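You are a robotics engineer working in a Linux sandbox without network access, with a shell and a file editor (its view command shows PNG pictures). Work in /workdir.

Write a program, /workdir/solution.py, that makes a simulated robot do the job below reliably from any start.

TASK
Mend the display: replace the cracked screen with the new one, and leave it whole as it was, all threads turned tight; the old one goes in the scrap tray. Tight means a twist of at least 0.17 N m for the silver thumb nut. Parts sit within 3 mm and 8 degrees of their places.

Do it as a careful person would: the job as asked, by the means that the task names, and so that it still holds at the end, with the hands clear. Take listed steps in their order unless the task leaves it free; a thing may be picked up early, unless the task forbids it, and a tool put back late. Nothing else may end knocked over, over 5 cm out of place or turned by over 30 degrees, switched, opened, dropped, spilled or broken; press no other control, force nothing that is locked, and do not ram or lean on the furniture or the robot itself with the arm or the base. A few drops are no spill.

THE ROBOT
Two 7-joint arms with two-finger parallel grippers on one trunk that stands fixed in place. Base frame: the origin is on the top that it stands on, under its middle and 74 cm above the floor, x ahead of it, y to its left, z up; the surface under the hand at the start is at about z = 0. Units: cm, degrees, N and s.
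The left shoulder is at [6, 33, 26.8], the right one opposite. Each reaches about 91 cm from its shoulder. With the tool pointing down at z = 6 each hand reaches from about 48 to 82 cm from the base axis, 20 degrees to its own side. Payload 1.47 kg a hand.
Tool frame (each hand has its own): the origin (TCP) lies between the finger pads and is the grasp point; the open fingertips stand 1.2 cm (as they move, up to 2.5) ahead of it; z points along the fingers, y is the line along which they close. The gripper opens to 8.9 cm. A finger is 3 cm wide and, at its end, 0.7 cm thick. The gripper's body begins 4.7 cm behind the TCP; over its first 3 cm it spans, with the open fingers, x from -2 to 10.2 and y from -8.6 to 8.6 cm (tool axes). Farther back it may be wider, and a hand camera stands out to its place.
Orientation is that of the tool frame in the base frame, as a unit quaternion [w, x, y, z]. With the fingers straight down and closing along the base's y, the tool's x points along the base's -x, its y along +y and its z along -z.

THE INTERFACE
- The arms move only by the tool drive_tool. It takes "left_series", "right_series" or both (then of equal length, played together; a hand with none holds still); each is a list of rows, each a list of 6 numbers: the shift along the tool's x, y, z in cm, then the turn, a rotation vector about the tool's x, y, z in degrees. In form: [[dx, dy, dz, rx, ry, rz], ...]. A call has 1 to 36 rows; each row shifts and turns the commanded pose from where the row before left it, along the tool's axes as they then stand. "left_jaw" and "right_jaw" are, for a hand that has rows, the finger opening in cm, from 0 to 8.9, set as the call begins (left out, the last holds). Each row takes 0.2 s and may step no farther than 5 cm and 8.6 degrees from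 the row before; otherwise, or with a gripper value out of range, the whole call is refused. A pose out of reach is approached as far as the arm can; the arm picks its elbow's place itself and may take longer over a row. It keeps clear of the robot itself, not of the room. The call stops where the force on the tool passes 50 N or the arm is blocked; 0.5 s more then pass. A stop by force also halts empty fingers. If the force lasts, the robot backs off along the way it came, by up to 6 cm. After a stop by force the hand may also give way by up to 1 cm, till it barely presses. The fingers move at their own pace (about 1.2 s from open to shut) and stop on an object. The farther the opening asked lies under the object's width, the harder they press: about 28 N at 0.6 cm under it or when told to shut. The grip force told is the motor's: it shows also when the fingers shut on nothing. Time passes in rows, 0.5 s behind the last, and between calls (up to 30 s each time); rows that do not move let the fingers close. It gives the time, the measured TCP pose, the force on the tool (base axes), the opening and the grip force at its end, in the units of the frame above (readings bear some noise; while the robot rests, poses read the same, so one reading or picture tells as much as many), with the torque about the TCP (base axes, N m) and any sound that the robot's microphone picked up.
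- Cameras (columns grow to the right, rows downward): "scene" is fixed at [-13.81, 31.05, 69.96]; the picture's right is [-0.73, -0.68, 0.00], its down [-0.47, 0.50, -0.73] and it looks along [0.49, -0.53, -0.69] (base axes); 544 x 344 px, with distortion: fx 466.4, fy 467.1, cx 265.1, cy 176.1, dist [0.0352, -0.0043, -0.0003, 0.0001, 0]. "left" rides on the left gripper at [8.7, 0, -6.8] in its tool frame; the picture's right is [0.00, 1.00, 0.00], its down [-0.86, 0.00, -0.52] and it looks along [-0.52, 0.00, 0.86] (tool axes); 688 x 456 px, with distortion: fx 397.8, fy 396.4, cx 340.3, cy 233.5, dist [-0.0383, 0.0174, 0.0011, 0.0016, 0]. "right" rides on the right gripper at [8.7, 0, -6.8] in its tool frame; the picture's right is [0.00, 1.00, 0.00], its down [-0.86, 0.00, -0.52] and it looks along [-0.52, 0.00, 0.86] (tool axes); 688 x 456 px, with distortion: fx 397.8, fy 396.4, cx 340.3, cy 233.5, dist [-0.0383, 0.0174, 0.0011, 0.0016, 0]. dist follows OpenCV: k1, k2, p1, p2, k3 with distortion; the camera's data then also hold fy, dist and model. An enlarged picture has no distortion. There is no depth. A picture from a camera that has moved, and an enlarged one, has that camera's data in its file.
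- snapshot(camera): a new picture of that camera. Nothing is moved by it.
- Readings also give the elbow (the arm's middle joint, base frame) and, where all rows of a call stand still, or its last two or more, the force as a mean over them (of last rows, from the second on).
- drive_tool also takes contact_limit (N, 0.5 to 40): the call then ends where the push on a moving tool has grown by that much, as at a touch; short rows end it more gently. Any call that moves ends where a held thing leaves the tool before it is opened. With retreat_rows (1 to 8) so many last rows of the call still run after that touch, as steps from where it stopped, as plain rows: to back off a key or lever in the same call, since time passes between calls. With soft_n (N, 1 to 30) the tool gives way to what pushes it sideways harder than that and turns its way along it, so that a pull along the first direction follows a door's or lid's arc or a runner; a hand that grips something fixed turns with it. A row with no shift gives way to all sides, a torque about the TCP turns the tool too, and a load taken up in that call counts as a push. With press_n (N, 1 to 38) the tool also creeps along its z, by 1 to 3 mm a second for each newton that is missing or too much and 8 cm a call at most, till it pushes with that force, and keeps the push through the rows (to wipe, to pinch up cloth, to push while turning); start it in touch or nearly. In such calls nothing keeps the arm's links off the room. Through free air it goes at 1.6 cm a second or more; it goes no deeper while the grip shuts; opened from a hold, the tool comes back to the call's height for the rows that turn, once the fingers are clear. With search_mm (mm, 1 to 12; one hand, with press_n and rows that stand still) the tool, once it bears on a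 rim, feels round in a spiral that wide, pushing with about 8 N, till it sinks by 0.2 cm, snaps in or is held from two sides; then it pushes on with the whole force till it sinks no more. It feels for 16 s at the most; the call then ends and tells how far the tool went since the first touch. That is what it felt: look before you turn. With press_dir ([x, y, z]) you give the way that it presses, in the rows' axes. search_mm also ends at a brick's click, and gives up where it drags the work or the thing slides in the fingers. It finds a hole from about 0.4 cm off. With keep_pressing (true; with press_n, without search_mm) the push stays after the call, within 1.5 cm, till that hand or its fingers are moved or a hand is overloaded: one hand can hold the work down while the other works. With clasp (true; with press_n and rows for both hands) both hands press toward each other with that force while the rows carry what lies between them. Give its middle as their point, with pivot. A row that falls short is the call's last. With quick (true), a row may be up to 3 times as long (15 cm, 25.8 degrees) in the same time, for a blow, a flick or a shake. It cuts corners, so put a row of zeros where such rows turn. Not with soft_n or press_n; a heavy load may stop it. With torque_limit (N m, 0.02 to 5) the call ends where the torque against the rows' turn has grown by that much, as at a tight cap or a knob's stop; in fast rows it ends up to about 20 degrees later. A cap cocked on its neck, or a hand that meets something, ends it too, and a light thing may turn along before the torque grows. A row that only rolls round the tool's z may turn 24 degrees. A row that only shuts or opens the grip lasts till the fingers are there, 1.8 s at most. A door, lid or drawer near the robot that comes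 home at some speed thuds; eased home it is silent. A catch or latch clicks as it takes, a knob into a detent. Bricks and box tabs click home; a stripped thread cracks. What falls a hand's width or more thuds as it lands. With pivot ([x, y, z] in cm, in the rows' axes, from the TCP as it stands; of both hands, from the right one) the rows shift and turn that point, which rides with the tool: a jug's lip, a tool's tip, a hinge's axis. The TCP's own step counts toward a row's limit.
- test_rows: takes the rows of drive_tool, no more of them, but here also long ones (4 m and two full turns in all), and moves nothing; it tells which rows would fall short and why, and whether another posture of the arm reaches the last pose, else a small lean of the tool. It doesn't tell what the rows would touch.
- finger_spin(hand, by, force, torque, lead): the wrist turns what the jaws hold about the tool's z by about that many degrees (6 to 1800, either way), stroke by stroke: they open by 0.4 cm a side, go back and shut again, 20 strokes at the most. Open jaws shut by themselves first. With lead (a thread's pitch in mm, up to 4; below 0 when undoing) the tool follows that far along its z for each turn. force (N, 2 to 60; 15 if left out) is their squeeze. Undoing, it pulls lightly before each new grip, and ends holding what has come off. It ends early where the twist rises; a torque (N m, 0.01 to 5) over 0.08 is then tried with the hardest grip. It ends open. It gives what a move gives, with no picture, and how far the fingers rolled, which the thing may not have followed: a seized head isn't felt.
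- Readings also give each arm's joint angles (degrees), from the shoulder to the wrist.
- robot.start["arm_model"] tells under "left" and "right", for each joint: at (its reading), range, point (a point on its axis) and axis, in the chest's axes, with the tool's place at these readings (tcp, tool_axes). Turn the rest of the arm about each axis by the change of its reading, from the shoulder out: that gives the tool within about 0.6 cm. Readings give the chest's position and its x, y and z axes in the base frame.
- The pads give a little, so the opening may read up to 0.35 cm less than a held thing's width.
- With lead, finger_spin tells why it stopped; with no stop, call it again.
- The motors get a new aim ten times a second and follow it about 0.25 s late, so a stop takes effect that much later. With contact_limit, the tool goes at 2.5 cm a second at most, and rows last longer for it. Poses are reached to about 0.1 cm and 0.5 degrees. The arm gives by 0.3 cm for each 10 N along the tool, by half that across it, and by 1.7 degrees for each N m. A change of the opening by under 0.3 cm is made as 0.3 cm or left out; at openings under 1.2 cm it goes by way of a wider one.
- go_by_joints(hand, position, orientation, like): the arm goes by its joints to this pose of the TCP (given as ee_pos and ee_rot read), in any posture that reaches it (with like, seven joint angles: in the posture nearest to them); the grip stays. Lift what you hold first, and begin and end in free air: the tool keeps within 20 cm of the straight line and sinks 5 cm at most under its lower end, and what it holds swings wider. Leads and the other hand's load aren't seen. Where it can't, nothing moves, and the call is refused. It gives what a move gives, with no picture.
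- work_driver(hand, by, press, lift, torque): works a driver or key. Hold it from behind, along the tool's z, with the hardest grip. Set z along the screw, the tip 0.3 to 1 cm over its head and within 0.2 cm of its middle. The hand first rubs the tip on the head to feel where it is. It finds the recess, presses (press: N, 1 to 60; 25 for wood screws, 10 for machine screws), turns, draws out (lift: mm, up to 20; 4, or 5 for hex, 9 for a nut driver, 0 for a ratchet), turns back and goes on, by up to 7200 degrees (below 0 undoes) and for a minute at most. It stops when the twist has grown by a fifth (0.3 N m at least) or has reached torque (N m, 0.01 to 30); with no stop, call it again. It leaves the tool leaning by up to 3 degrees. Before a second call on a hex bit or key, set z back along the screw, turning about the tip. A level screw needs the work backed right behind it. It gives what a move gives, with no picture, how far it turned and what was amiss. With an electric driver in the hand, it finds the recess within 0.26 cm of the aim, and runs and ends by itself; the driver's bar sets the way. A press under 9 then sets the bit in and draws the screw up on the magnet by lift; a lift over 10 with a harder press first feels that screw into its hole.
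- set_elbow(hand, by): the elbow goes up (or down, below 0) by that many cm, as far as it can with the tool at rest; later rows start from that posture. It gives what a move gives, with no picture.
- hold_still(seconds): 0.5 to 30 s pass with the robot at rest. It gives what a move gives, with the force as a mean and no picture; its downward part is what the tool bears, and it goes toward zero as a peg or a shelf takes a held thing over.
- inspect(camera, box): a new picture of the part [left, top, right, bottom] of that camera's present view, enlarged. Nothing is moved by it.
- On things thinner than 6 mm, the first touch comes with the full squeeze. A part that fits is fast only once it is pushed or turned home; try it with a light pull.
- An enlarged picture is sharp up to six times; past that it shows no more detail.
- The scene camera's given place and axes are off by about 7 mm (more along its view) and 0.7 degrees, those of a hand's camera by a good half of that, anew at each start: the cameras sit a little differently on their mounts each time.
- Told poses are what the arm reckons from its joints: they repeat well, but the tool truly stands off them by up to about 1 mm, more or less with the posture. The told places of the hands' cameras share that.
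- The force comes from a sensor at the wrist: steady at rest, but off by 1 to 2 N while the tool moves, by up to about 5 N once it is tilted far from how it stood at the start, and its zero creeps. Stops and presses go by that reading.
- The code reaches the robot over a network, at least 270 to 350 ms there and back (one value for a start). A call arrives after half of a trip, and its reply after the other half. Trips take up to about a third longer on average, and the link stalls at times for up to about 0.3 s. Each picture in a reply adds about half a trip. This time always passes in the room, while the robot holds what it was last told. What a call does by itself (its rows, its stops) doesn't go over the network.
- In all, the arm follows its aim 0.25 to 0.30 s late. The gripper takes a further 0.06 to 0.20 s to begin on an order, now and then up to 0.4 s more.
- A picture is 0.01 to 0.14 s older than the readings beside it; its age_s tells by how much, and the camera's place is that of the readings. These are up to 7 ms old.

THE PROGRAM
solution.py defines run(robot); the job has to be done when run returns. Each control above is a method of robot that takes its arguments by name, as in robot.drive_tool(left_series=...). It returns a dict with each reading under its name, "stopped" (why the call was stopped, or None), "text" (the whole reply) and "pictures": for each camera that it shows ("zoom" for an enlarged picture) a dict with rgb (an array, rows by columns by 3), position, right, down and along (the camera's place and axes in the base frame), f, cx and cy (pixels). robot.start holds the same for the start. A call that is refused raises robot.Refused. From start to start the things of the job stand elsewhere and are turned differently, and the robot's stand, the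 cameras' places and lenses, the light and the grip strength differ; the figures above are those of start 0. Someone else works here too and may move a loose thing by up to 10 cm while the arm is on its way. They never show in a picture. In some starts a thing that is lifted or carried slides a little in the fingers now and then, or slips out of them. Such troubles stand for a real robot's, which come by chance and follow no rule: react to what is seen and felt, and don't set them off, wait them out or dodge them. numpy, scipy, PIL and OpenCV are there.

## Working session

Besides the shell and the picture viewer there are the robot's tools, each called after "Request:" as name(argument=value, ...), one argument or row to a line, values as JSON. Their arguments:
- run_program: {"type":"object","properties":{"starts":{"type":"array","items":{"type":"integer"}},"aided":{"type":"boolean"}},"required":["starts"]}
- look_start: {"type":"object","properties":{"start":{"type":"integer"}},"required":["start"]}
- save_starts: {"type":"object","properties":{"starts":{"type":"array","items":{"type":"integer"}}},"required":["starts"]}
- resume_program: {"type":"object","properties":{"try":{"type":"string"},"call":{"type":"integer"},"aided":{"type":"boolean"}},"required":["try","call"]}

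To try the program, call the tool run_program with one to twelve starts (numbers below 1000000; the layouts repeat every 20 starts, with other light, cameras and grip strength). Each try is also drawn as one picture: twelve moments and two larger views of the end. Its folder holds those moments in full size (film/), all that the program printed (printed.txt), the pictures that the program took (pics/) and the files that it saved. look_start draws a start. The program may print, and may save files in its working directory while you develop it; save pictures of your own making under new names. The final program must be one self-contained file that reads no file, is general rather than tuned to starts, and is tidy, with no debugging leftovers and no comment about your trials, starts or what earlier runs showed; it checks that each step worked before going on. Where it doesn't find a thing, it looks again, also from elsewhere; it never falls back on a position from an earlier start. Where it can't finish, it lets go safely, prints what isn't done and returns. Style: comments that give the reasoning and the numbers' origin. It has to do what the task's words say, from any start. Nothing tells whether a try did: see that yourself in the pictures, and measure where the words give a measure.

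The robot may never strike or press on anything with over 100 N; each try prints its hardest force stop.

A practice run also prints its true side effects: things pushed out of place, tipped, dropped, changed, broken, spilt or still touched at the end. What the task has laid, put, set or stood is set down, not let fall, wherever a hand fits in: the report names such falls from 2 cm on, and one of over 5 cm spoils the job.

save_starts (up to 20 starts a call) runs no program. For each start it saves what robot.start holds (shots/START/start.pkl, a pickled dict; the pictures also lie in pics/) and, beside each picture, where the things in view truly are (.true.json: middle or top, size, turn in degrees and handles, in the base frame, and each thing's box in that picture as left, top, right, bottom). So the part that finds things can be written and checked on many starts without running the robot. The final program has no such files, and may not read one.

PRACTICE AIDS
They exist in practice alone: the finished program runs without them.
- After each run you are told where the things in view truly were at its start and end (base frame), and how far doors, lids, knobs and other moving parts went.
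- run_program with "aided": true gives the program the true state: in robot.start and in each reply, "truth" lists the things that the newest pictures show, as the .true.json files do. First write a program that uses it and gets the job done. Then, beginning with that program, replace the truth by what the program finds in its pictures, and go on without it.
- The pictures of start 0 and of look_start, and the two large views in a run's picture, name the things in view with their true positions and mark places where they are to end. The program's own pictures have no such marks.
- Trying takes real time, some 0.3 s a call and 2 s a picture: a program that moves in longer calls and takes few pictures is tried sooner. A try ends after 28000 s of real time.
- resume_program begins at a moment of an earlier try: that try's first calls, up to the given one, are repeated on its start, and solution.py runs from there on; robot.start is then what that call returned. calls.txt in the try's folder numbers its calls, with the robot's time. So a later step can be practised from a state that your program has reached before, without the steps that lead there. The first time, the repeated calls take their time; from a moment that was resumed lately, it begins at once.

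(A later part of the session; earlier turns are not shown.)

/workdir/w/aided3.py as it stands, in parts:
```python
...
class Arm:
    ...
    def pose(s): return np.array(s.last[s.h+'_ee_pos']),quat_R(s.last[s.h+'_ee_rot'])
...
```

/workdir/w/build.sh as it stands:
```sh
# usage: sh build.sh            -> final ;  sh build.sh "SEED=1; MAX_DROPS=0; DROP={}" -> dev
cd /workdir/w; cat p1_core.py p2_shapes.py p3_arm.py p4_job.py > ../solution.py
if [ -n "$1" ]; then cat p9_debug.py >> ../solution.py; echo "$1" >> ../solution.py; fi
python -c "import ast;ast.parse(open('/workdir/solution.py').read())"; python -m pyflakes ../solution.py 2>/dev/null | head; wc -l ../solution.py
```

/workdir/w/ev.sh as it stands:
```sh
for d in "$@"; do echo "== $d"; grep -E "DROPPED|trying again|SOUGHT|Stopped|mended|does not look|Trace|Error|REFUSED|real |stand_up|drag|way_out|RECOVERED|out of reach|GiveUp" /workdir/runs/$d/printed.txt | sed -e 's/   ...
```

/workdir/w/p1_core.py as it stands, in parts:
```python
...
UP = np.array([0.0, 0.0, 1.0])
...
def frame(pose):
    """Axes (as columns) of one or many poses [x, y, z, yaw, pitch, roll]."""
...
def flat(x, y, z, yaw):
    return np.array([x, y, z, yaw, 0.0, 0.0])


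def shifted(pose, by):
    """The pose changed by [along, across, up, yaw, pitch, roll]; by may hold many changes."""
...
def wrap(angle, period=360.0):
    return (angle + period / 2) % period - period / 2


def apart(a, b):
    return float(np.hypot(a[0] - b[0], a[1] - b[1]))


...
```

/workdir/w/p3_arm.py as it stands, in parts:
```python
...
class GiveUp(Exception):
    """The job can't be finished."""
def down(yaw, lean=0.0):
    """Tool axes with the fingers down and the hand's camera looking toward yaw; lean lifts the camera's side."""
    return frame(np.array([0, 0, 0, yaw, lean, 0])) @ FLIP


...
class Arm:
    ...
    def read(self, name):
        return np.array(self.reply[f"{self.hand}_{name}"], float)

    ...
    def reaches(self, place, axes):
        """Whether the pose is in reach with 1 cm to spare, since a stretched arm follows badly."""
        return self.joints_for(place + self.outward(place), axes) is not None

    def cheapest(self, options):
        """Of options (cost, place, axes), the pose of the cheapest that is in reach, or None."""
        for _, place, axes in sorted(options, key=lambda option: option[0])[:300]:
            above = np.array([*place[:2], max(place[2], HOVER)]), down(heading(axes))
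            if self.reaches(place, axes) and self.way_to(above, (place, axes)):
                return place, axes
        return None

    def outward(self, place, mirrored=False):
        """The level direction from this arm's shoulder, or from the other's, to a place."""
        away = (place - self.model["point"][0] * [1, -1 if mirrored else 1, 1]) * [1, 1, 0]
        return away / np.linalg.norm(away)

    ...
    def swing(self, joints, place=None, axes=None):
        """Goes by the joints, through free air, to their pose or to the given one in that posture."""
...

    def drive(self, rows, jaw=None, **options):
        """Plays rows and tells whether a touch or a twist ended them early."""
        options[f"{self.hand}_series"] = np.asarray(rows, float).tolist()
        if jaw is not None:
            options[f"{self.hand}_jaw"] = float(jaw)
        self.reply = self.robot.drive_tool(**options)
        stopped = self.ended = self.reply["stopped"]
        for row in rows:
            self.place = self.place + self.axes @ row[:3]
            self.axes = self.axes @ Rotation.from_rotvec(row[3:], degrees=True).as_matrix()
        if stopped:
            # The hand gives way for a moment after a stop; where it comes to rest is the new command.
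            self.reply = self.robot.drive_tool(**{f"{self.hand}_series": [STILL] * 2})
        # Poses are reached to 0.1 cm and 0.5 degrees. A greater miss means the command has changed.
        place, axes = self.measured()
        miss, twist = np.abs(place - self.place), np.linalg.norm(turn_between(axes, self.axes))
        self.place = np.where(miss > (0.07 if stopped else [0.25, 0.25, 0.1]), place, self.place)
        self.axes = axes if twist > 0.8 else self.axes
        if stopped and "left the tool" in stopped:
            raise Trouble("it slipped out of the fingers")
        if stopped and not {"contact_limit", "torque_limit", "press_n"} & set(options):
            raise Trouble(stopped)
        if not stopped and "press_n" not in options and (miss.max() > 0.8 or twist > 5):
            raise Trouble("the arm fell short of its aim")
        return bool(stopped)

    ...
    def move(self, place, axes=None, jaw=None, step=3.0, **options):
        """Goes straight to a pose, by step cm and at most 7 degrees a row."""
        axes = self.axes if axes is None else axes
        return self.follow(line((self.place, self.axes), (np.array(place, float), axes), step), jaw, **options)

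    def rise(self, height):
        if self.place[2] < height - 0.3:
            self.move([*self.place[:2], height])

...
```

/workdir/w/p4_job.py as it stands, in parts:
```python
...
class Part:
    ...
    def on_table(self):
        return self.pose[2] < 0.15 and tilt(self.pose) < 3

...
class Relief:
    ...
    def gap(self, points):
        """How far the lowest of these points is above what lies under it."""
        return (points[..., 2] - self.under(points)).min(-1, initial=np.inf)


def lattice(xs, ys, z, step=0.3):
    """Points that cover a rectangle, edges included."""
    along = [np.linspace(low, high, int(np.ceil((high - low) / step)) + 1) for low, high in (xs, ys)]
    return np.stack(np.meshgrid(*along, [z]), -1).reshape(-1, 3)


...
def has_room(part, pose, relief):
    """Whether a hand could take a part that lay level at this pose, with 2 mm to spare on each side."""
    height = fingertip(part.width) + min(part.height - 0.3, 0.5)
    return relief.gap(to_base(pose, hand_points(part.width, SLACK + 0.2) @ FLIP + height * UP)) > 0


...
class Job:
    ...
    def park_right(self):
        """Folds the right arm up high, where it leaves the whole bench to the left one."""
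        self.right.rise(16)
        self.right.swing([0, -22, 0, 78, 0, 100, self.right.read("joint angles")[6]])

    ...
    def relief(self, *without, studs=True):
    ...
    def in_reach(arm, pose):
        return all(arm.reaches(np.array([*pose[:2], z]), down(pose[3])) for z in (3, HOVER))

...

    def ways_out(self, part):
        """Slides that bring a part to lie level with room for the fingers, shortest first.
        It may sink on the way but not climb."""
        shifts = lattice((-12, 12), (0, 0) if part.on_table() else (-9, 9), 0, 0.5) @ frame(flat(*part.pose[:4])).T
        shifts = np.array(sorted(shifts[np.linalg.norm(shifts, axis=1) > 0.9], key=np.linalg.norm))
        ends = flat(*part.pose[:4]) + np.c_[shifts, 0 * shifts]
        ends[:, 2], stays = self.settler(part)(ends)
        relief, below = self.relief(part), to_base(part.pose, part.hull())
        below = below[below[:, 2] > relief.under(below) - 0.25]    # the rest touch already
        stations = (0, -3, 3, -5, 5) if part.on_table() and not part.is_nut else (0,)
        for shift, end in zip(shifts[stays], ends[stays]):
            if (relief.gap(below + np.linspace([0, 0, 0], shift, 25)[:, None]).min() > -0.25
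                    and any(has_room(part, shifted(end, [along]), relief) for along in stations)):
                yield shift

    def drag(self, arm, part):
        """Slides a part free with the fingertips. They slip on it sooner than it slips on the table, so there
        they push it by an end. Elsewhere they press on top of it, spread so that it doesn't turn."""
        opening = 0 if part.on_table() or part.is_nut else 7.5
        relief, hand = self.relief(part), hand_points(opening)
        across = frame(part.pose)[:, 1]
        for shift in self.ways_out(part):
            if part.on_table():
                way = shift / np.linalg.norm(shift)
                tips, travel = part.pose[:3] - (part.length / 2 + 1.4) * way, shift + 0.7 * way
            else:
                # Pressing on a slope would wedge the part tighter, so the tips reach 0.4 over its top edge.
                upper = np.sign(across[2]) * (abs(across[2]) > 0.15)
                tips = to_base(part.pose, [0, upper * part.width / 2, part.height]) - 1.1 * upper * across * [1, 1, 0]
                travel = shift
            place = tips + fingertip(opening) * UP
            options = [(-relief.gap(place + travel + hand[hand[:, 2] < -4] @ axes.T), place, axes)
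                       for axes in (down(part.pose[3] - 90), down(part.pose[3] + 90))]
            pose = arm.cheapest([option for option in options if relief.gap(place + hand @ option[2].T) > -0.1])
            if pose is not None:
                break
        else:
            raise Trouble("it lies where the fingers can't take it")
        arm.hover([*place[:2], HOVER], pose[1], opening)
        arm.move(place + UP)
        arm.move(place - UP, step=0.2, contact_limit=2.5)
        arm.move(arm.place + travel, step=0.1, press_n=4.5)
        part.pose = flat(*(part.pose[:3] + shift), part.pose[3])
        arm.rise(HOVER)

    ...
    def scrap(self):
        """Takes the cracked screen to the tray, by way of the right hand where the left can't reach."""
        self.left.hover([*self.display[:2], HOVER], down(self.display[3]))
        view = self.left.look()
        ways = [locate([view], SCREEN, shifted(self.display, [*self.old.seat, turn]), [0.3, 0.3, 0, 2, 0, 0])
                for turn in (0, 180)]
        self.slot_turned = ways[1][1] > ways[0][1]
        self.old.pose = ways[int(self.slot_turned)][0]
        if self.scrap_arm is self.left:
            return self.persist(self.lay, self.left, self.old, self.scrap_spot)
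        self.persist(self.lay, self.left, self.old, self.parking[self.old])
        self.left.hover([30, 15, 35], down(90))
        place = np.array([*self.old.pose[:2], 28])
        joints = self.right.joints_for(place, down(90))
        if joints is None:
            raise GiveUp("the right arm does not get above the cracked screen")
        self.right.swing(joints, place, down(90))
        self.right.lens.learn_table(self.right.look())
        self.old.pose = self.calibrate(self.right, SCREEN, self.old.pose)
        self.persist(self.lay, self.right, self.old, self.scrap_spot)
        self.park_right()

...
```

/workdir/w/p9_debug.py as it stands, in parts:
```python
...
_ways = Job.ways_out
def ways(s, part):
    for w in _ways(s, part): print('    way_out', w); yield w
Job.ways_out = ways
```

```bash
cd /workdir/w; cp p3_arm.py p3_v6.py; python - <<'E'
def sub(f, a, b):
    s = open(f).read(); assert s.count(a) == 1, (f, a, s.count(a)); open(f, 'w').write(s.replace(a, b))
f = 'p3_arm.py'
sub(f, '''    def cheapest(self, options):
''', '''    def has_space(self, place):
        """Whether a place is well off the robot. The hand is kept 19 cm from its own arm's foot,
        16 cm from the other's and 13 cm from the trunk; 2 cm are added to each."""
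        foot = self.model["point"][0]
        return apart(place, foot) > 21 and apart(place, foot * [1, -1, 1]) > 18 and apart(place, (0, 0)) > 15

    def cheapest(self, options):
''')
sub(f, '''    def drive(self, rows, jaw=None, **options):
''', '''    def swing_far(self, joints, *pose):
        """A long swing may dip, so it can be refused close to the bench or the robot. Then it starts farther off."""
        for aside in (0, 8, 8):
            with contextlib.suppress(self.robot.Refused):
                return self.swing(joints, *pose)
            self.move(self.place + 6 * UP + aside * self.outward(self.place))
        return self.swing(joints, *pose)

    def drive(self, rows, jaw=None, **options):
''')
f = 'p4_job.py'
sub(f, '''        self.right.rise(16)
        self.right.swing([0, -22''', '''        self.right.rise(24)
        self.right.swing_far([0, -22''')
sub(f, "self.right.swing(joints, place, down(90))", "self.right.swing_far(joints, place, down(90))")
sub(f, '''        return all(arm.reaches(np.array(''', '''        return arm.has_space(pose) and all(arm.reaches(np.array(''')
sub(f, '''    def ways_out(self, part):
        """Slides that bring a part to lie level with room for the fingers, shortest first.
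        It may sink on the way but not climb."""
        shifts = lattice((-12, 12), (0, 0) if part.on_table() else (-9, 9), 0, 0.5) @ frame(flat(*part.pose[:4])).T
        shifts = np.array(sorted(shifts[np.linalg.norm(shifts, axis=1) > 0.9], key=np.linalg.norm))
        ends = flat(*part.pose[:4]) + np.c_[shifts, 0 * shifts]
''', '''    def ways_out(self, arm, part):
        """Slides that bring a part to lie level, in reach and with room for the fingers, shortest first.
        It may sink on the way but not climb."""
        level = flat(*part.pose[:3], self.display[3] + wrap(part.pose[3] - self.display[3], 180))
        shifts = lattice((-12, 12), (0, 0) if part.on_table() else (-9, 9), 0, 0.5) @ frame(level).T
        shifts = np.array(sorted(shifts[np.linalg.norm(shifts, axis=1) > 0.9], key=np.linalg.norm))
        ends = level + np.c_[shifts, 0 * shifts]
''')
sub(f, '''            if (relief.gap(below + np.linspace([0, 0, 0], shift, 25)[:, None]).min() > -0.25
                    and any(has_room(part, shifted(end, [along]), relief) for along in stations)):
''', '''            grips = [shifted(end, [along]) for along in stations]
            if (relief.gap(below + np.linspace([0, 0, 0], shift, 25)[:, None]).min() > -0.25
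                    and any(has_room(part, grip, relief) and self.in_reach(arm, grip) for grip in grips)):
''')
sub(f, "for shift in self.ways_out(part):", "for shift in self.ways_out(arm, part):")
sub('p9_debug.py', '''def ways(s, part):
    for w in _ways(s, part): print('    way_out', w); yield w
Job.ways_out = ways
''', '''def ways(s, arm, part):
    for k, w in enumerate(_ways(s, arm, part)):
        if k < 3 or k % 50 == 0: print('    way_out', k, w)
        yield w
Job.ways_out = ways
_scrap = Job.scrap
def scrap(s):
    _scrap(s)
    if globals().get('STOP'): raise GiveUp('SCRAPPED, stop on purpose')
Job.scrap = scrap
''')
E
sh build.sh "SEED=11; MAX_DROPS=3; DROP={'screen':0.8}; STOP=1"
```

```text
1704 ../solution.py
```

Request:
run_program(
  starts=[101,108,106,111,105,102,0,4,9,10,12,17],
)

```text
start 101: the program ran to its end; ended at 651 s after 328 calls; force stops 0; side effects: none; picture: runs/060_start101/film.png
truly, at the start (base frame, cm): new screen middle [20.5, 5.5, 1.6], turned -87.0 degrees; clear cover window middle [23.0, -14.0, 3.2], turned -90.0 degrees; black front bezel middle [23.0, -14.0, 3.8], turned -90.0 degrees; silver thumb nut middle [23.0, -8.4, 4.9], turned -90.0 degrees; silver thumb nut middle [23.0, -19.6, 4.9], turned -90.0 degrees; cracked screen middle [23.0, -14.0, 2.6], turned -90.0 degrees; scrap tray top [26.5, -34.0, 0.4], turned -90.0 degrees; display leaflet middle [50.3, -22.9, 13.3], turned -97.0 degrees; scrap tray middle [26.5, -34.0, 1.1], turned -90.0 degrees; panel back case middle [23.0, -14.0, 2.9], turned -90.0 degrees
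truly, at the end (base frame, cm): new screen middle [20.4, 5.5, 1.6], turned -87.0 degrees; clear cover window middle [27.6, 5.3, 1.4], turned -90.0 degrees; black front bezel middle [35.1, 5.4, 1.6], turned -90.0 degrees; silver thumb nut middle [30.9, -8.3, 0.8], turned 23.0 degrees; silver thumb nut middle [31.0, -19.4, 0.8], turned 23.0 degrees; cracked screen middle [26.9, -34.0, 0.8], turned 0.0 degrees; scrap tray top [26.5, -34.0, 0.4], turned -90.0 degrees; scrap tray middle [26.5, -34.0, 1.1], turned -90.0 degrees; panel back case middle [22.9, -13.9, 2.9], turned -90.0 degrees; display leaflet middle [50.3, -22.9, 13.3], turned -97.0 degrees
                                                                                                                                                                                                                                                                                                                                                                                                                                                                                                                                                                                                                                                                                                                                                                                                                                                                                                                                                                                                                                                                                                                                                                                                                                                                                                                                                                                                                                                                                                                                                                                                                                                                                                                                                                                                         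                                                                                                                                                                                                                                                                                                                                                                                                                                                                                                                                                                                                                                                                                                                                                                                         .

start 108: the program ran to its end; ended at 407 s after 194 calls; force stops 0; side effects: none; picture: runs/060_start108/film.png
truly, at the start (base frame, cm): new screen middle [20.5, -4.5, 1.6], turned -87.0 degrees; clear cover window middle [23.0, -24.0, 3.2], turned -90.0 degrees; black front bezel middle [23.0, -24.0, 3.8], turned -90.0 degrees; silver thumb nut middle [23.0, -18.4, 4.9], turned -90.0 degrees; silver thumb nut middle [23.0, -29.6, 4.9], turned -90.0 degrees; cracked screen middle [23.0, -24.0, 2.6], turned -90.0 degrees; scrap tray top [26.5, -44.0, 0.4], turned -90.0 degrees; display leaflet middle [48.5, -12.4, 13.3], turned -93.0 degrees; black stop cap middle [36.5, 12.5, 0.9], turned -90.0 degrees; yellow die spring middle [30.5, 12.5, 1.9], turned -90.0 degrees; black stop cap middle [36.5, 19.0, 0.9], turned -90.0 degrees; pilot punch middle [23.9, 10.6, 1.8], turned -90.0 degrees; square punch middle [23.9, 14.6, 1.8], turned -90.0 degrees; scrap tray middle [26.5, -44.0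, 1.1], turned -90.0 degrees; panel back case middle [23.0, -24.0, 2.9], turned -90.0 degrees; punching die leaflet middle [53.9, 35.5, 13.3], turned -90.0 degrees
truly, at the end (base frame, cm): new screen middle [20.5, -4.5, 1.6], turned -87.0 degrees; clear cover window middle [27.7, -4.4, 1.4], turned -90.0 degrees; black front bezel middle [35.4, -4.6, 1.6], turned -90.0 degrees; silver thumb nut middle [31.2, -18.6, 0.8], turned 23.0 degrees; silver thumb nut middle [25.1, -35.2, 0.8], turned -111.0 degrees; cracked screen middle [28.3, -27.4, 1.6], turned -94.0 degrees; scrap tray top [26.5, -44.0, 0.4], turned -90.0 degrees; panel back case middle [23.1, -24.0, 2.9], turned -90.0 degrees; display leaflet middle [48.5, -12.4, 13.3], turned -93.0 degrees; scrap tray middle [26.5, -44.0, 1.1], turned -90.0 degrees; black stop cap middle [36.5, 12.5, 0.9], turned -90.0 degrees; black stop cap middle [36.5, 19.0, 0.9], turned -90.0 degrees
                                                                                                                                                                                                                                                                                                                                                                                                                                                                                                                                                                                                                                                                                                                                                                                                                                                                                                                                                                                                                                                                                                                                                                                                                                                                                                                                                                                                                                                                                               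                                                                                                                                                                                                                                                                                                                                                                                                                                                                                                                                                                                                                                                                                                                                                                                                                                                                                                                                                                                                                                                                                                   .

start 106: the program ran to its end; ended at 340 s after 151 calls; force stops 0; side effects: none; picture: runs/060_start106/film.png
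truly, at the start (base frame, cm): new screen middle [20.5, 5.5, 1.6], turned -87.0 degrees; clear cover window middle [23.0, -14.0, 3.2], turned -90.0 degrees; black front bezel middle [23.0, -14.0, 3.8], turned -90.0 degrees; silver thumb nut middle [23.0, -8.4, 4.9], turned -90.0 degrees; silver thumb nut middle [23.0, -19.6, 4.9], turned -90.0 degrees; cracked screen middle [23.0, -14.0, 2.6], turned -90.0 degrees; scrap tray top [26.5, -34.0, 0.4], turned -90.0 degrees; display leaflet middle [50.9, -8.3, 13.3], turned -96.0 degrees; scrap tray middle [26.5, -34.0, 1.1], turned -90.0 degrees; panel back case middle [23.0, -14.0, 2.9], turned -90.0 degrees; black stop cap middle [36.5, 22.5, 0.9], turned -90.0 degrees; yellow die spring middle [30.5, 22.5, 1.9], turned -90.0 degrees; pilot punch middle [23.9, 20.6, 1.8], turned -90.0 degrees
truly, at the end (base frame, cm): new screen middle [20.5, 5.5, 1.6], turned -87.0 degrees; clear cover window middle [27.7, 5.6, 1.4], turned -90.0 degrees; black front bezel middle [35.2, 5.5, 1.6], turned -90.0 degrees; silver thumb nut middle [31.1, -8.6, 0.8], turned 22.0 degrees; silver thumb nut middle [30.9, -19.7, 0.8], turned 22.0 degrees; cracked screen middle [26.4, -33.9, 0.8], turned 0.0 degrees; scrap tray top [26.5, -34.0, 0.4], turned -90.0 degrees; scrap tray middle [26.5, -34.0, 1.1], turned -90.0 degrees; panel back case middle [23.0, -14.0, 2.9], turned -90.0 degrees; display leaflet middle [50.9, -8.3, 13.3], turned -96.0 degrees
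                                                                                                                                                                                                                                                                                                                                                                                                                                                                                                                                                                                                                                                                                                                                                                                                                                                                                                                                                                                                                                                                                                                                                                                                                                                                                                                                                                                                                                                                                                                                                                                                                                                                                                                                                                                                                                                                                                                                                                                                                                                                                                                                                                                                                                                                                                                                                                                                                                                                                                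                                                                                                  .

start 111: the program ran to its end; ended at 590 s after 284 calls; force stops 0; side effects: none; picture: runs/060_start111/film.png
truly, at the start (base frame, cm): new screen middle [25.5, 5.5, 1.6], turned -87.0 degrees; clear cover window middle [28.0, -14.0, 3.2], turned -90.0 degrees; black front bezel middle [28.0, -14.0, 3.8], turned -90.0 degrees; silver thumb nut middle [28.0, -8.4, 4.9], turned -90.0 degrees; silver thumb nut middle [28.0, -19.6, 4.9], turned -90.0 degrees; cracked screen middle [28.0, -14.0, 2.6], turned -90.0 degrees; scrap tray top [31.5, -34.0, 0.4], turned -90.0 degrees; display leaflet middle [57.4, -6.3, 13.3], turned -96.0 degrees; scrap tray middle [31.5, -34.0, 1.1], turned -90.0 degrees; panel back case middle [28.0, -14.0, 2.9], turned -90.0 degrees; black stop cap middle [41.5, 22.5, 0.9], turned -90.0 degrees; yellow die spring middle [35.5, 22.5, 1.9], turned -90.0 degrees; pilot punch middle [28.9, 20.6, 1.8], turned -90.0 degrees; square punch middle [28.9, 24.6, 1.8], turned -90.0 degrees; black stop cap middle [41.5, 29.0, 0.9], turned -90.0 degrees; yellow die spring middle [35.5, 29.0, 1.9], turned -90.0 degrees
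truly, at the end (base frame, cm): new screen middle [25.5, 5.5, 1.6], turned -87.0 degrees; clear cover window middle [32.7, 5.4, 1.4], turned -90.0 degrees; black front bezel middle [40.3, 5.5, 1.6], turned -90.0 degrees; silver thumb nut middle [36.0, -8.1, 0.8], turned 24.0 degrees; cracked screen middle [28.7, -32.3, 1.9], turned -38.0 degrees; scrap tray top [31.5, -34.0, 0.4], turned -90.0 degrees; scrap tray middle [31.5, -34.0, 1.1], turned -90.0 degrees; panel back case middle [28.1, -13.9, 2.9], turned -90.0 degrees; display leaflet middle [57.4, -6.3, 13.3], turned -96.0 degrees
                                                                                                                                                                                                                                                                                                                                                                                                                                                                                                                                                                                                                                                                                                                                                                                                                                                                                                                                                                                                                                                                                                                                                                                                                                                                                                                                                                                                                                                                                                                                                                                                                                                                                                                                                                                                                                                                         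                                                                                                                                                                                                                                                                                                                                                                                                                                                                                                                                                                                                                                                                                                                         .

start 105: the program ran to its end; ended at 425 s after 195 calls; force stops 0; side effects: none; picture: runs/060_start105/film.png
truly, at the start (base frame, cm): new screen middle [25.5, -4.5, 1.6], turned -87.0 degrees; clear cover window middle [28.0, -24.0, 3.2], turned -90.0 degrees; black front bezel middle [28.0, -24.0, 3.8], turned -90.0 degrees; silver thumb nut middle [28.0, -18.4, 4.9], turned -90.0 degrees; silver thumb nut middle [28.0, -29.6, 4.9], turned -90.0 degrees; cracked screen middle [28.0, -24.0, 2.6], turned -90.0 degrees; scrap tray top [31.5, -44.0, 0.4], turned -90.0 degrees; display leaflet middle [58.6, -11.9, 13.3], turned -81.0 degrees; scrap tray middle [31.5, -44.0, 1.1], turned -90.0 degrees; pilot punch middle [28.9, 10.6, 1.8], turned -90.0 degrees; yellow die spring middle [35.5, 12.5, 1.9], turned -90.0 degrees; black stop cap middle [41.5, 12.5, 0.9], turned -90.0 degrees; panel back case middle [28.0, -24.0, 2.9], turned -90.0 degrees; square punch middle [28.9, 14.6, 1.8], turned -90.0 degrees; steel dowel middle [23.9, 12.6, 2.0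], turned -90.0 degrees; yellow die spring middle [35.5, 19.0, 1.9], turned -90.0 degrees
truly, at the end (base frame, cm): new screen middle [25.5, -4.5, 1.6], turned -87.0 degrees; clear cover window middle [32.7, -4.4, 1.4], turned -90.0 degrees; black front bezel middle [40.2, -4.4, 1.6], turned -90.0 degrees; silver thumb nut middle [36.2, -17.5, 0.8], turned 22.0 degrees; silver thumb nut middle [36.1, -21.2, 0.8], turned 23.0 degrees; cracked screen middle [32.6, -23.8, 1.7], turned -90.0 degrees; scrap tray top [31.5, -44.0, 0.4], turned -90.0 degrees; panel back case middle [28.0, -24.0, 2.9], turned -90.0 degrees; display leaflet middle [58.6, -11.9, 13.3], turned -81.0 degrees; scrap tray middle [31.5, -44.0, 1.1], turned -90.0 degrees; pilot punch middle [28.9, 10.6, 1.8], turned -90.0 degrees; yellow die spring middle [35.5, 12.5, 1.9], turned -90.0 degrees; black stop cap middle [41.5, 12.5, 0.9], turned -90.0 degrees; black stop cap middle [41.5, 19.0, 0.9], turned -90.0 degrees
                                                                                                                                                                                                                                                                                                                                                                                                                                                                                                                                                                                                                                                                                                                                                                                                                                                                                                                                                                                                                                                                                                                                                                                                                                                                                                                                                                                                                                             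                                                                                                                                                                                                                                                                                                                                                                                                                                                                                                                                                                                                                                                                                                                                                                                                                                                                                                                                                                                                                                                                                                                                                     .

start 102: the program ran to its end; ended at 723 s after 369 calls; force stops 0; side effects: none; picture: runs/060_start102/film.png
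truly, at the start (base frame, cm): new screen middle [25.5, 0.5, 1.6], turned -87.0 degrees; clear cover window middle [28.0, -19.0, 3.2], turned -90.0 degrees; black front bezel middle [28.0, -19.0, 3.8], turned -90.0 degrees; silver thumb nut middle [28.0, -13.4, 4.9], turned -90.0 degrees; silver thumb nut middle [28.0, -24.6, 4.9], turned -90.0 degrees; cracked screen middle [28.0, -19.0, 2.6], turned -90.0 degrees; scrap tray top [31.5, -39.0, 0.4], turned -90.0 degrees; scrap tray middle [31.5, -39.0, 1.1], turned -90.0 degrees; panel back case middle [28.0, -19.0, 2.9], turned -90.0 degrees; display leaflet middle [56.4, -24.3, 13.3], turned -87.0 degrees; black stop cap middle [41.5, 17.5, 0.9], turned -90.0 degrees; pilot punch middle [28.9, 15.6, 1.8], turned -90.0 degrees; black stop cap middle [41.5, 24.0, 0.9], turned -90.0 degrees; steel dowel middle [23.9, 17.6, 2.0], turned -90.0 degrees
truly, at the end (base frame, cm): new screen middle [25.5, 0.5, 1.6], turned -87.0 degrees; clear cover window middle [32.6, 0.6, 1.4], turned -90.0 degrees; black front bezel middle [40.3, 0.6, 1.6], turned -90.0 degrees; silver thumb nut middle [36.0, -13.2, 0.8], turned 23.0 degrees; silver thumb nut middle [31.6, -30.0, 0.8], turned 23.0 degrees; cracked screen middle [31.5, -38.8, 0.8], turned 0.0 degrees; scrap tray top [31.5, -39.0, 0.4], turned -90.0 degrees; pilot punch middle [28.9, 15.6, 1.8], turned -90.0 degrees; square punch middle [28.9, 19.6, 1.8], turned -90.0 degrees; yellow die spring middle [35.5, 17.5, 1.9], turned -90.0 degrees; steel dowel middle [23.9, 17.6, 2.0], turned -90.0 degrees; steel dowel middle [23.9, 22.4, 2.0], turned -90.0 degrees; window punch middle [28.9, 24.2, 1.8], turned -90.0 degrees; yellow die spring middle [35.5, 24.0, 1.9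], turned -90.0 degrees; black stop cap middle [41.5, 17.5, 0.9], turned -90.0 degrees; black stop cap middle [41.5, 24.0, 0.9], turned -90.0 degrees
                                                                                                                                                                                                                                                                                                                                                                                                                                                                                                                                                                                                                                                                                                                                                                                                                                                                                                                                                                                                                                                                                                                                                                                                                                                                                                                                                                                                                                                                                                                                                                                                                                                                                                                                                                                                                                                                                                                                                                                                                                                                                                                                                                                                                                                                                                                                          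                                                                                                                                                                                                                                                        .

start 0: the program ran to its end; ended at 633 s after 317 calls; force stops 0; side effects: none; picture: runs/060_start0/film.png
truly, at the start (base frame, cm): new screen middle [25.5, 5.5, 1.6], turned -87.0 degrees; clear cover window middle [28.0, -14.0, 3.2], turned -90.0 degrees; black front bezel middle [28.0, -14.0, 3.8], turned -90.0 degrees; silver thumb nut middle [28.0, -8.4, 4.9], turned -90.0 degrees; silver thumb nut middle [28.0, -19.6, 4.9], turned -90.0 degrees; cracked screen middle [28.0, -14.0, 2.6], turned -90.0 degrees; scrap tray top [31.5, -34.0, 0.4], turned -90.0 degrees; scrap tray middle [31.5, -34.0, 1.1], turned -90.0 degrees; panel back case middle [28.0, -14.0, 2.9], turned -90.0 degrees; display leaflet middle [59.6, -19.3, 13.3], turned -95.0 degrees; yellow die spring middle [35.5, 22.5, 1.9], turned -90.0 degrees; black stop cap middle [41.5, 22.5, 0.9], turned -90.0 degrees; black stop cap middle [41.5, 29.0, 0.9], turned -90.0 degrees
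truly, at the end (base frame, cm): new screen middle [25.3, 5.5, 1.6], turned -87.0 degrees; clear cover window middle [32.5, 5.5, 1.4], turned -90.0 degrees; black front bezel middle [40.2, 5.5, 1.6], turned -90.0 degrees; silver thumb nut middle [35.9, -19.6, 0.8], turned 23.0 degrees; cracked screen middle [29.9, -33.1, 0.8], turned 0.0 degrees; scrap tray top [31.5, -34.0, 0.4], turned -90.0 degrees; scrap tray middle [31.5, -34.0, 1.1], turned -90.0 degrees; panel back case middle [27.9, -13.9, 2.9], turned -90.0 degrees; display leaflet middle [59.6, -19.3, 13.3], turned -95.0 degrees
                                                                                                                                                                                                                                                                                                                                                                                                                                                                                                                                                                                                                                                                                                                                                                                                                                                                                                                                                                                                                                                                                                                                                                                                                                                                                                                                                                                                                                                                                                                                                                                                                                                                                                                                                                                                                                                                         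                                                                                                                                                                                                                                                                                                                                                                                                                                                                                                                                                                                                                                                                                                                         .

start 4: the program ran to its end; ended at 348 s after 149 calls; force stops 0; side effects: none; picture: runs/060_start4/film.png
truly, at the start (base frame, cm): new screen middle [20.5, 5.5, 1.6], turned -87.0 degrees; clear cover window middle [23.0, -14.0, 3.2], turned -90.0 degrees; black front bezel middle [23.0, -14.0, 3.8], turned -90.0 degrees; silver thumb nut middle [23.0, -8.4, 4.9], turned -90.0 degrees; silver thumb nut middle [23.0, -19.6, 4.9], turned -90.0 degrees; cracked screen middle [23.0, -14.0, 2.6], turned -90.0 degrees; scrap tray top [26.5, -34.0, 0.4], turned -90.0 degrees; display leaflet middle [55.3, -21.1, 13.3], turned -96.0 degrees; scrap tray middle [26.5, -34.0, 1.1], turned -90.0 degrees; panel back case middle [23.0, -14.0, 2.9], turned -90.0 degrees; black stop cap middle [36.5, 22.5, 0.9], turned -90.0 degrees; yellow die spring middle [30.5, 22.5, 1.9], turned -90.0 degrees; pilot punch middle [23.9, 20.6, 1.8], turned -90.0 degrees; black stop cap middle [36.5, 29.0, 0.9], turned -90.0 degrees; square punch middle [23.9, 24.6, 1.8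], turned -90.0 degrees; yellow die spring middle [30.5, 29.0, 1.9], turned -90.0 degrees
truly, at the end (base frame, cm): new screen middle [20.5, 5.5, 1.6], turned -87.0 degrees; clear cover window middle [27.6, 5.5, 1.4], turned -90.0 degrees; black front bezel middle [35.2, 5.5, 1.6], turned -90.0 degrees; silver thumb nut middle [30.9, -19.6, 0.8], turned 22.0 degrees; cracked screen middle [26.6, -33.9, 0.8], turned 0.0 degrees; scrap tray top [26.5, -34.0, 0.4], turned -90.0 degrees; scrap tray middle [26.5, -34.0, 1.1], turned -90.0 degrees; panel back case middle [23.0, -14.0, 2.9], turned -90.0 degrees; display leaflet middle [55.3, -21.1, 13.3], turned -96.0 degrees
                                                                                                                                                                                                                                                                                                                                                                                                                                                                                                                                                                                                                                                                                                                                                                                                                                                                                                                                                                                                                                                                                                                                                                                                                                                                                                                                                                                                                                                                                                                                                                                                                                                                                                                                                                               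                                                                                                                                                                                                                                                                                                                                                                                                                                                                                                                                                                                                                                                                                                                                                                                                                   .

start 9: the program ran to its end; ended at 362 s after 152 calls; force stops 0; side effects: none; picture: runs/060_start9/film.png
truly, at the start (base frame, cm): new screen middle [20.5, 5.5, 1.6], turned -87.0 degrees; clear cover window middle [23.0, -14.0, 3.2], turned -90.0 degrees; black front bezel middle [23.0, -14.0, 3.8], turned -90.0 degrees; silver thumb nut middle [23.0, -8.4, 4.9], turned -90.0 degrees; silver thumb nut middle [23.0, -19.6, 4.9], turned -90.0 degrees; cracked screen middle [23.0, -14.0, 2.6], turned -90.0 degrees; scrap tray top [26.5, -34.0, 0.4], turned -90.0 degrees; scrap tray middle [26.5, -34.0, 1.1], turned -90.0 degrees; display leaflet middle [49.5, -25.3, 13.3], turned -94.0 degrees; panel back case middle [23.0, -14.0, 2.9], turned -90.0 degrees; black stop cap middle [36.5, 22.5, 0.9], turned -90.0 degrees; yellow die spring middle [30.5, 22.5, 1.9], turned -90.0 degrees; pilot punch middle [23.9, 20.6, 1.8], turned -90.0 degrees; square punch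 middle [23.9, 24.6, 1.8], turned -90.0 degrees
truly, at the end (base frame, cm): new screen middle [20.5, 5.5, 1.6], turned -87.0 degrees; clear cover window middle [27.7, 5.5, 1.4], turned -90.0 degrees; black front bezel middle [35.2, 5.5, 1.6], turned -90.0 degrees; silver thumb nut middle [31.0, -8.3, 0.8], turned 23.0 degrees; silver thumb nut middle [31.0, -19.6, 0.8], turned 22.0 degrees; cracked screen middle [26.7, -33.9, 0.8], turned 0.0 degrees; scrap tray top [26.5, -34.0, 0.4], turned -90.0 degrees; scrap tray middle [26.5, -34.0, 1.1], turned -90.0 degrees; panel back case middle [23.1, -13.9, 2.9], turned -90.0 degrees; display leaflet middle [49.5, -25.3, 13.3], turned -94.0 degrees
                                                                                                                                                                                                                                                                                                                                                                                                                                                                                                                                                                                                                                                                                                                                                                                                                                                                                                                                                                                                                                                                                                                                                                                                                                                                                                                                                                                                                                                                                                                                                                                                                                                                                                                                                         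                                                                                                                                                                                                                                                                                                                                                                                                                                                                                                                                                                                                                                                                                                                                                                                                                                         .

start 10: the program ran to its end; ended at 684 s after 354 calls; force stops 0; side effects: none; picture: runs/060_start10/film.png
truly, at the start (base frame, cm): new screen middle [20.5, 0.5, 1.6], turned -87.0 degrees; clear cover window middle [23.0, -19.0, 3.2], turned -90.0 degrees; black front bezel middle [23.0, -19.0, 3.8], turned -90.0 degrees; silver thumb nut middle [23.0, -13.4, 4.9], turned -90.0 degrees; silver thumb nut middle [23.0, -24.6, 4.9], turned -90.0 degrees; cracked screen middle [23.0, -19.0, 2.6], turned -90.0 degrees; scrap tray top [26.5, -39.0, 0.4], turned -90.0 degrees; display leaflet middle [55.6, -18.2, 13.3], turned -90.0 degrees; scrap tray middle [26.5, -39.0, 1.1], turned -90.0 degrees; panel back case middle [23.0, -19.0, 2.9], turned -90.0 degrees; pilot punch middle [23.9, 15.6, 1.8], turned -90.0 degrees
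truly, at the end (base frame, cm): new screen middle [20.5, 0.5, 1.6], turned -87.0 degrees; clear cover window middle [27.7, 0.5, 1.4], turned -91.0 degrees; black front bezel middle [35.4, 0.6, 1.6], turned -90.0 degrees; silver thumb nut middle [31.2, -13.6, 0.8], turned 22.0 degrees; silver thumb nut middle [26.5, -30.2, 0.8], turned 23.0 degrees; cracked screen middle [26.7, -39.1, 0.8], turned 0.0 degrees; scrap tray top [26.5, -39.0, 0.4], turned -90.0 degrees; yellow die spring middle [30.5, 17.5, 1.9], turned -90.0 degrees; pilot punch middle [23.9, 15.6, 1.8], turned -90.0 degrees; square punch middle [23.9, 19.6, 1.8], turned -90.0 degrees; yellow die spring middle [30.5, 24.0, 1.9], turned -90.0 degrees; black stop cap middle [36.5, 17.5, 0.9], turned -90.0 degrees; steel dowel middle [18.9, 17.6, 2.0], turned -90.0 degrees; black stop cap middle [36.5, 24.0, 0.9], turned -90.0 degrees; punching die leaflet middle [53.9, 40.5, 13.3], turned -90.0 degrees
                                                                                                                                                                                                                                                                                                                                                                                                                                                                                                                                                                                                                                                                                                                                                                                                                                                                                                                                                                                                                                                                                                                                                                                                                                                                                                                                                                                                                                                                          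                                                                                                                                                                                                                                                                                                                                                                                                                                                                                                                                                                                                                                                                                                                                                                                                                                                                                                                                                                                                                                                                                                                        .

start 12: the program ran to its end; ended at 515 s after 265 calls; force stops 0; side effects: none; picture: runs/060_start12/film.png
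truly, at the start (base frame, cm): clear cover window middle [23.0, -14.0, 3.2], turned -90.0 degrees; black front bezel middle [23.0, -14.0, 3.8], turned -90.0 degrees; silver thumb nut middle [23.0, -8.4, 4.9], turned -90.0 degrees; silver thumb nut middle [23.0, -19.6, 4.9], turned -90.0 degrees; cracked screen middle [23.0, -14.0, 2.6], turned -90.0 degrees; scrap tray top [26.5, -34.0, 0.4], turned -90.0 degrees; display leaflet middle [55.0, -20.7, 13.3], turned -90.0 degrees; scrap tray middle [26.5, -34.0, 1.1], turned -90.0 degrees; panel back case middle [23.0, -14.0, 2.9], turned -90.0 degrees; black stop cap middle [36.5, 22.5, 0.9], turned -90.0 degrees
truly, at the end (base frame, cm): new screen middle [20.5, 5.5, 1.6], turned -87.0 degrees; black front bezel middle [35.3, 5.5, 1.6], turned -90.0 degrees; silver thumb nut middle [31.1, -19.9, 0.8], turned 23.0 degrees; cracked screen middle [26.6, -34.1, 0.8], turned 0.0 degrees; scrap tray top [26.5, -34.0, 0.4], turned -90.0 degrees; scrap tray middle [26.5, -34.0, 1.1], turned -90.0 degrees; panel back case middle [23.1, -14.0, 2.9], turned -90.0 degrees; display leaflet middle [55.0, -20.7, 13.3], turned -90.0 degrees
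                                                                                                                                                                                                                                                                                                                                                                                                                                                                                                                                                                                                                                                                                                                                                                                                                                                                                                                                                                                                                                                                                                                                                                                                                                                                                                                                                                                                                                                                                                                                                                                                                                                                                                                                                                                                                                                                                                                                                                                                                                                                                                                                                                                                                                                                                                                                                                                                                                                                                                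                                                                                                  .

start 17: the program ran to its end; ended at 742 s after 391 calls; force stops 0; side effects: none; picture: runs/060_start17/film.png
truly, at the start (base frame, cm): new screen middle [20.5, 5.5, 1.6], turned -87.0 degrees; clear cover window middle [23.0, -14.0, 3.2], turned -90.0 degrees; black front bezel middle [23.0, -14.0, 3.8], turned -90.0 degrees; silver thumb nut middle [23.0, -8.4, 4.9], turned -90.0 degrees; silver thumb nut middle [23.0, -19.6, 4.9], turned -90.0 degrees; cracked screen middle [23.0, -14.0, 2.6], turned -90.0 degrees; scrap tray top [26.5, -34.0, 0.4], turned -90.0 degrees; scrap tray middle [26.5, -34.0, 1.1], turned -90.0 degrees; display leaflet middle [49.4, -23.3, 13.3], turned -95.0 degrees; panel back case middle [23.0, -14.0, 2.9], turned -90.0 degrees; black stop cap middle [36.5, 22.5, 0.9], turned -90.0 degrees; yellow die spring middle [30.5, 22.5, 1.9], turned -90.0 degrees
truly, at the end (base frame, cm): new screen middle [20.5, 5.5, 1.6], turned -87.0 degrees; clear cover window middle [27.6, 5.5, 1.4], turned -90.0 degrees; black front bezel middle [35.1, 5.5, 1.6], turned -90.0 degrees; silver thumb nut middle [31.0, -8.6, 0.8], turned 22.0 degrees; silver thumb nut middle [30.9, -19.7, 0.8], turned 22.0 degrees; cracked screen middle [26.4, -34.0, 0.8], turned 0.0 degrees; scrap tray top [26.5, -34.0, 0.4], turned -90.0 degrees; scrap tray middle [26.5, -34.0, 1.1], turned -90.0 degrees; panel back case middle [22.9, -14.0, 2.9], turned -90.0 degrees; display leaflet middle [49.4, -23.3, 13.3], turned -95.0 degrees
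                                                                                                                                                                                                                                                                                                                                                                                                                                                                                                                                                                                                                                                                                                                                                                                                                                                                                                                                                                                                                                                                                                                                                                                                                                                                                                                                                                                                                                                                                                                                                                                                                                                                                                                                                                                                                                                                                                                                                                                                                                                                                                                                                                                                                                                                                                                                                                                                                                                                                                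                                                                                                  .
```

```bash
cd /workdir/runs; sh ../w/ev.sh 060* | grep -v -E "^real|on purpose$" | sed -e 's/\. Not done.*//' -e 's/cracked screen/cs/g' | cut -c1-110
```

```text
== 060_start0
 DROPPED cs at [ 29.07 -30.29 3.5 138.79 0. 0. ]
 t402 c189 SOUGHT cs EST [ 28.88 -30.87 2.12] yaw 143 tilt 11
 DROPPED cs at [ 28.84 -30.61 3.29 143.28 -4.07 -3.99]
 t500 c245 SOUGHT cs EST [ 28.77 -31.03 2.1 ] yaw 143 tilt 12
 DROPPED cs at [ 29.32 -31.77 3.5 155.25 0. 0. ]
 t599 c300 SOUGHT cs EST [ 28.02 -32.44 1.84] yaw 159 tilt 9
Stopped: SCRAPPED, stop on purpose
== 060_start10
 DROPPED cs at [ 23.27 -18.99 3.35 90.14 -0.06 0. ]
 t406 c191 SOUGHT cs EST [ 23.32 -19.02 2.6 ] yaw 90 tilt 0
 DROPPED cs at [ 32.21 -24.9 2.98 89.54 0. 0. ]
 t493 c239 SOUGHT cs EST [ 32.29 -24.98 0.4 ] yaw 87 tilt 0
 DROPPED cs at [ 32.3 -24.95 0.03 87.35 -0.08 -0. ]
 t584 c290 SOUGHT cs EST [ 33.3 -22.57 0.4 ] yaw 89 tilt 0
Stopped: SCRAPPED, stop on purpose
== 060_start101
 DROPPED cs at [ 22.83 -13.85 6.4 90.45 0. 0. ]
 t408 c187 SOUGHT cs EST [ 22.86 -13.97 4.25] yaw 91 tilt 11
 DROPPED cs at [ 22.91 -23.96 6.4 90.65 0. 0. ]
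 REFUSED go_by_joints it found no way there; nothing moved
 t513 c249 SOUGHT cs EST [ 22.85 -26.19 2.6 ] yaw 92 tilt 0
 DROPPED cs at [ 24.03 -28.58 4.94 112.48 0. 0. ]
 t616 c312 SOUGHT cs EST [ 22.99 -31.07 2.06] yaw 90 tilt 11
Stopped: SCRAPPED, stop on purpose
== 060_start102
 DROPPED cs at [ 28. -18.78 3.46 90.38 -0.13 -0. ]
 t407 c187 SOUGHT cs EST [ 28.01 -18.78 2.6 ] yaw 90 tilt 0
 DROPPED cs at [ 27.97 -18.8 4.82 90.03 0.07 -0. ]
 t510 c245 SOUGHT cs EST [ 28.04 -18.78 2.6 ] yaw 90 tilt 0
 DROPPED cs at [ 37.44 -24.98 3.05 90.1 -0.04 0. ]
 t677 c345 SOUGHT cs EST [ 37.26 -25.03 0.4 ] yaw 90 tilt 0
Stopped: SCRAPPED, stop on purpose
== 060_start105
 DROPPED cs at [ 28.22 -24.27 6.4 90.13 0. 0. ]
 t409 c186 SOUGHT cs EST [ 32.56 -23.85 1.72] yaw 90 tilt 31
Stopped: there is no room to put the first nut down
== 060_start106
Stopped: SCRAPPED, stop on purpose
== 060_start108
 DROPPED cs at [ 27.44 -26.68 6.4 89.77 0. 0. ]
 t391 c185 SOUGHT cs EST [ 28.45 -27.4 1.61] yaw 86 tilt 27
Stopped: there is no room to put the first nut down
== 060_start111
 DROPPED cs at [ 28.85 -28.71 3.5 118.21 0. 0. ]
 t418 c190 SOUGHT cs EST [ 27.44 -31.23 2.02] yaw 91 tilt 11
 DROPPED cs at [ 29.09 -32.38 3.5 132.26 0. 0. ]
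 t522 c246 SOUGHT cs EST [ 29.07 -32.35 1.85] yaw 142 tilt 10
 DROPPED cs at [ 29.05 -32.19 3.51 142.01 -6.59 -7.94]
 !! t558 c262 left hand out of reach, approached as far as the arm can: row 1 (row 1: the arm is stretched; sh
cs: the arm fell short of its aim
 !! t561 c264 left hand out of reach, approached as far as the arm can: row 1 (row 1: the arm is stretched; sh
cs: the arm fell short of its aim
 !! t564 c266 left hand out of reach, approached as far as the arm can: row 1 (row 1: the arm is stretched; sh
cs: the arm fell short of its aim
 !! t567 c268 left hand out of reach, approached as far as the arm can: row 1 (row 1: the arm is stretched; sh
cs: the arm fell short of its aim
 !! t570 c270 left hand out of reach, approached as far as the arm can: row 1 (row 1: the arm is stretched; sh
cs: the arm fell short of its aim
 !! t573 c272 left hand out of reach, approached as far as the arm can: row 1 (row 1: the arm is stretched; sh
cs: the arm fell short of its aim
 !! t576 c274 left hand out of reach, approached as far as the arm can: row 1 (row 1: the arm is stretched; sh
cs: the arm fell short of its aim
 !! t578 c276 left hand out of reach, approached as far as the arm can: row 1 (row 1: the arm is stretched; sh
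cs: the arm fell short of its aim
 !! t581 c278 left hand out of reach, approached as far as the arm can: row 1 (row 1: the arm is stretched; sh
cs: the arm fell short of its aim
 !! t584 c280 left hand out of reach, approached as far as the arm can: row 1 (row 1: the arm is stretched; sh
cs: the arm fell short of its aim
 !! t587 c282 left hand out of reach, approached as far as the arm can: row 1 (row 1: the arm is stretched; sh
cs: the arm fell short of its aim
 !! t590 c284 left hand out of reach, approached as far as the arm can: row 1 (row 1: the arm is stretched; sh
cs: the arm fell short of its aim
Stopped: no attempt with the cs worked
== 060_start12
cs: it slipped out of the fingers
 t394 c189 SOUGHT cs EST [ 24.22 -31.51 1.97] yaw 143 tilt 11
 DROPPED cs at [ 26.4 -33.82 3.06 173.79 0. 0. ]
 t484 c246 SOUGHT cs EST [ 26.62 -34.11 0.8 ] yaw 174 tilt 0
Stopped: SCRAPPED, stop on purpose
== 060_start17
 DROPPED cs at [ 22.86 -14.11 4.55 89.79 0. -0. ]
 t400 c185 SOUGHT cs EST [ 22.79 -14.13 2.6 ] yaw 90 tilt 0
 DROPPED cs at [ 22.8 -23.24 6.4 89.56 0. 0. ]
 t508 c254 SOUGHT cs EST [ 22.92 -25.24 2.6 ] yaw 91 tilt 0
 DROPPED cs at [ 25.16 -30.98 3.5 145.51 0. 0. ]
 t616 c316 SOUGHT cs EST [ 24.55 -31.52 1.93] yaw 155 tilt 12
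cs: the fingers did not close on it
 t710 c373 SOUGHT cs EST [ 25.73 -34.27 0.8 ] yaw 160 tilt 0
Stopped: SCRAPPED, stop on purpose
== 060_start4
Stopped: SCRAPPED, stop on purpose
== 060_start9
Stopped: SCRAPPED, stop on purpose
```

```bash
cd /workdir/runs; grep -n -A9 "t522" 060_start111/printed.txt | cut -c1-330; grep -B3 -A3 "t590" 060_start111/printed.txt | cut -c1-330; sed -n '258,268p' 060_start111/calls.txt | tr '\n' ';'; grep -h plan_places 060_start105/printed.txt 060_start108/printed.txt | cut -c1-260
```

```text
61:  t522 c246 SOUGHT cracked screen EST [ 29.07 -32.35   1.85] yaw 142 tilt 10
62-  t548 c256 grip cracked screen [-2.98 -0.    2.31] ov0.80 h-39 l7 F[0.8 0.4 2.4] w5.20
63-  DROPPED cracked screen at [ 29.05 -32.19   3.51 142.01  -6.59  -7.94]
64-cracked screen: dropped on purpose; trying again
65-      release at [ 26.72 -30.78   6.13] h-39 l7 None [0.4 0.3 0. ]
66-    !! t558 c262 left hand out of reach, approached as far as the arm can: row 1 (row 1: the arm is stretched; short by 2.0 cm and 0.0 degrees)
67-cracked screen: the arm fell short of its aim; trying again
68-    !! t561 c264 left hand out of reach, approached as far as the arm can: row 1 (row 1: the arm is stretched; short by 1.5 cm and 0.0 degrees)
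69-cracked screen: the arm fell short of its aim; trying again
70-    !! t564 c266 left hand out of reach, approached as far as the arm can: row 1 (row 1: the arm is stretched; short by 1.6 cm and 0.0 degrees)
cracked screen: the arm fell short of its aim; trying again
    !! t587 c282 left hand out of reach, approached as far as the arm can: row 1 (row 1: the arm is stretched; short by 1.7 cm and 0.0 degrees)
cracked screen: the arm fell short of its aim; trying again
    !! t590 c284 left hand out of reach, approached as far as the arm can: row 1 (row 1: the arm is stretched; short by 1.6 cm and 0.0 degrees)
cracked screen: the arm fell short of its aim; trying again
Stopped: no attempt with the cracked screen worked. Not done: put the cracked screen in the scrap tray; fit the new screen, the window and the bezel; put on the nuts and tighten them.
real 621 robot 590
258 551.9 s drive_tool;259 553.7 s drive_tool;260 555.2 s drive_tool;261 557.3 s drive_tool;262 558.5 s drive_tool;263 560.1 s drive_tool;264 561.2 s drive_tool;265 562.9 s drive_tool;266 564.0 s drive_tool;267 565.7 s drive_tool;268 566.8 s drive_tool;  t55 c29 plan_places  right [ 31.71 -43.89   0.4  180.02] [array([19.55,  2.44,  1.2 ]), array([19.56, -4.71,  1.2 ]), array([ 19.56, -12.26,   1.2 ]), array([-6. , -9.5,  0. ]), array([ 2.9, -8. ,  0. ]), array([ 6.6, -8. ,  0. ])]
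  t52 c29 plan_places  right [ 26.51 -43.89   0.4  180.01] [array([19.59,  2.61,  1.2 ]), array([19.58, -4.54,  1.2 ]), array([ 19.58, -12.09,   1.2 ]), array([-6. , -9.5,  0. ]), array([-11.1,  -2. ,   0. ]), array([ 5.6, -8. ,  0. ])]
```

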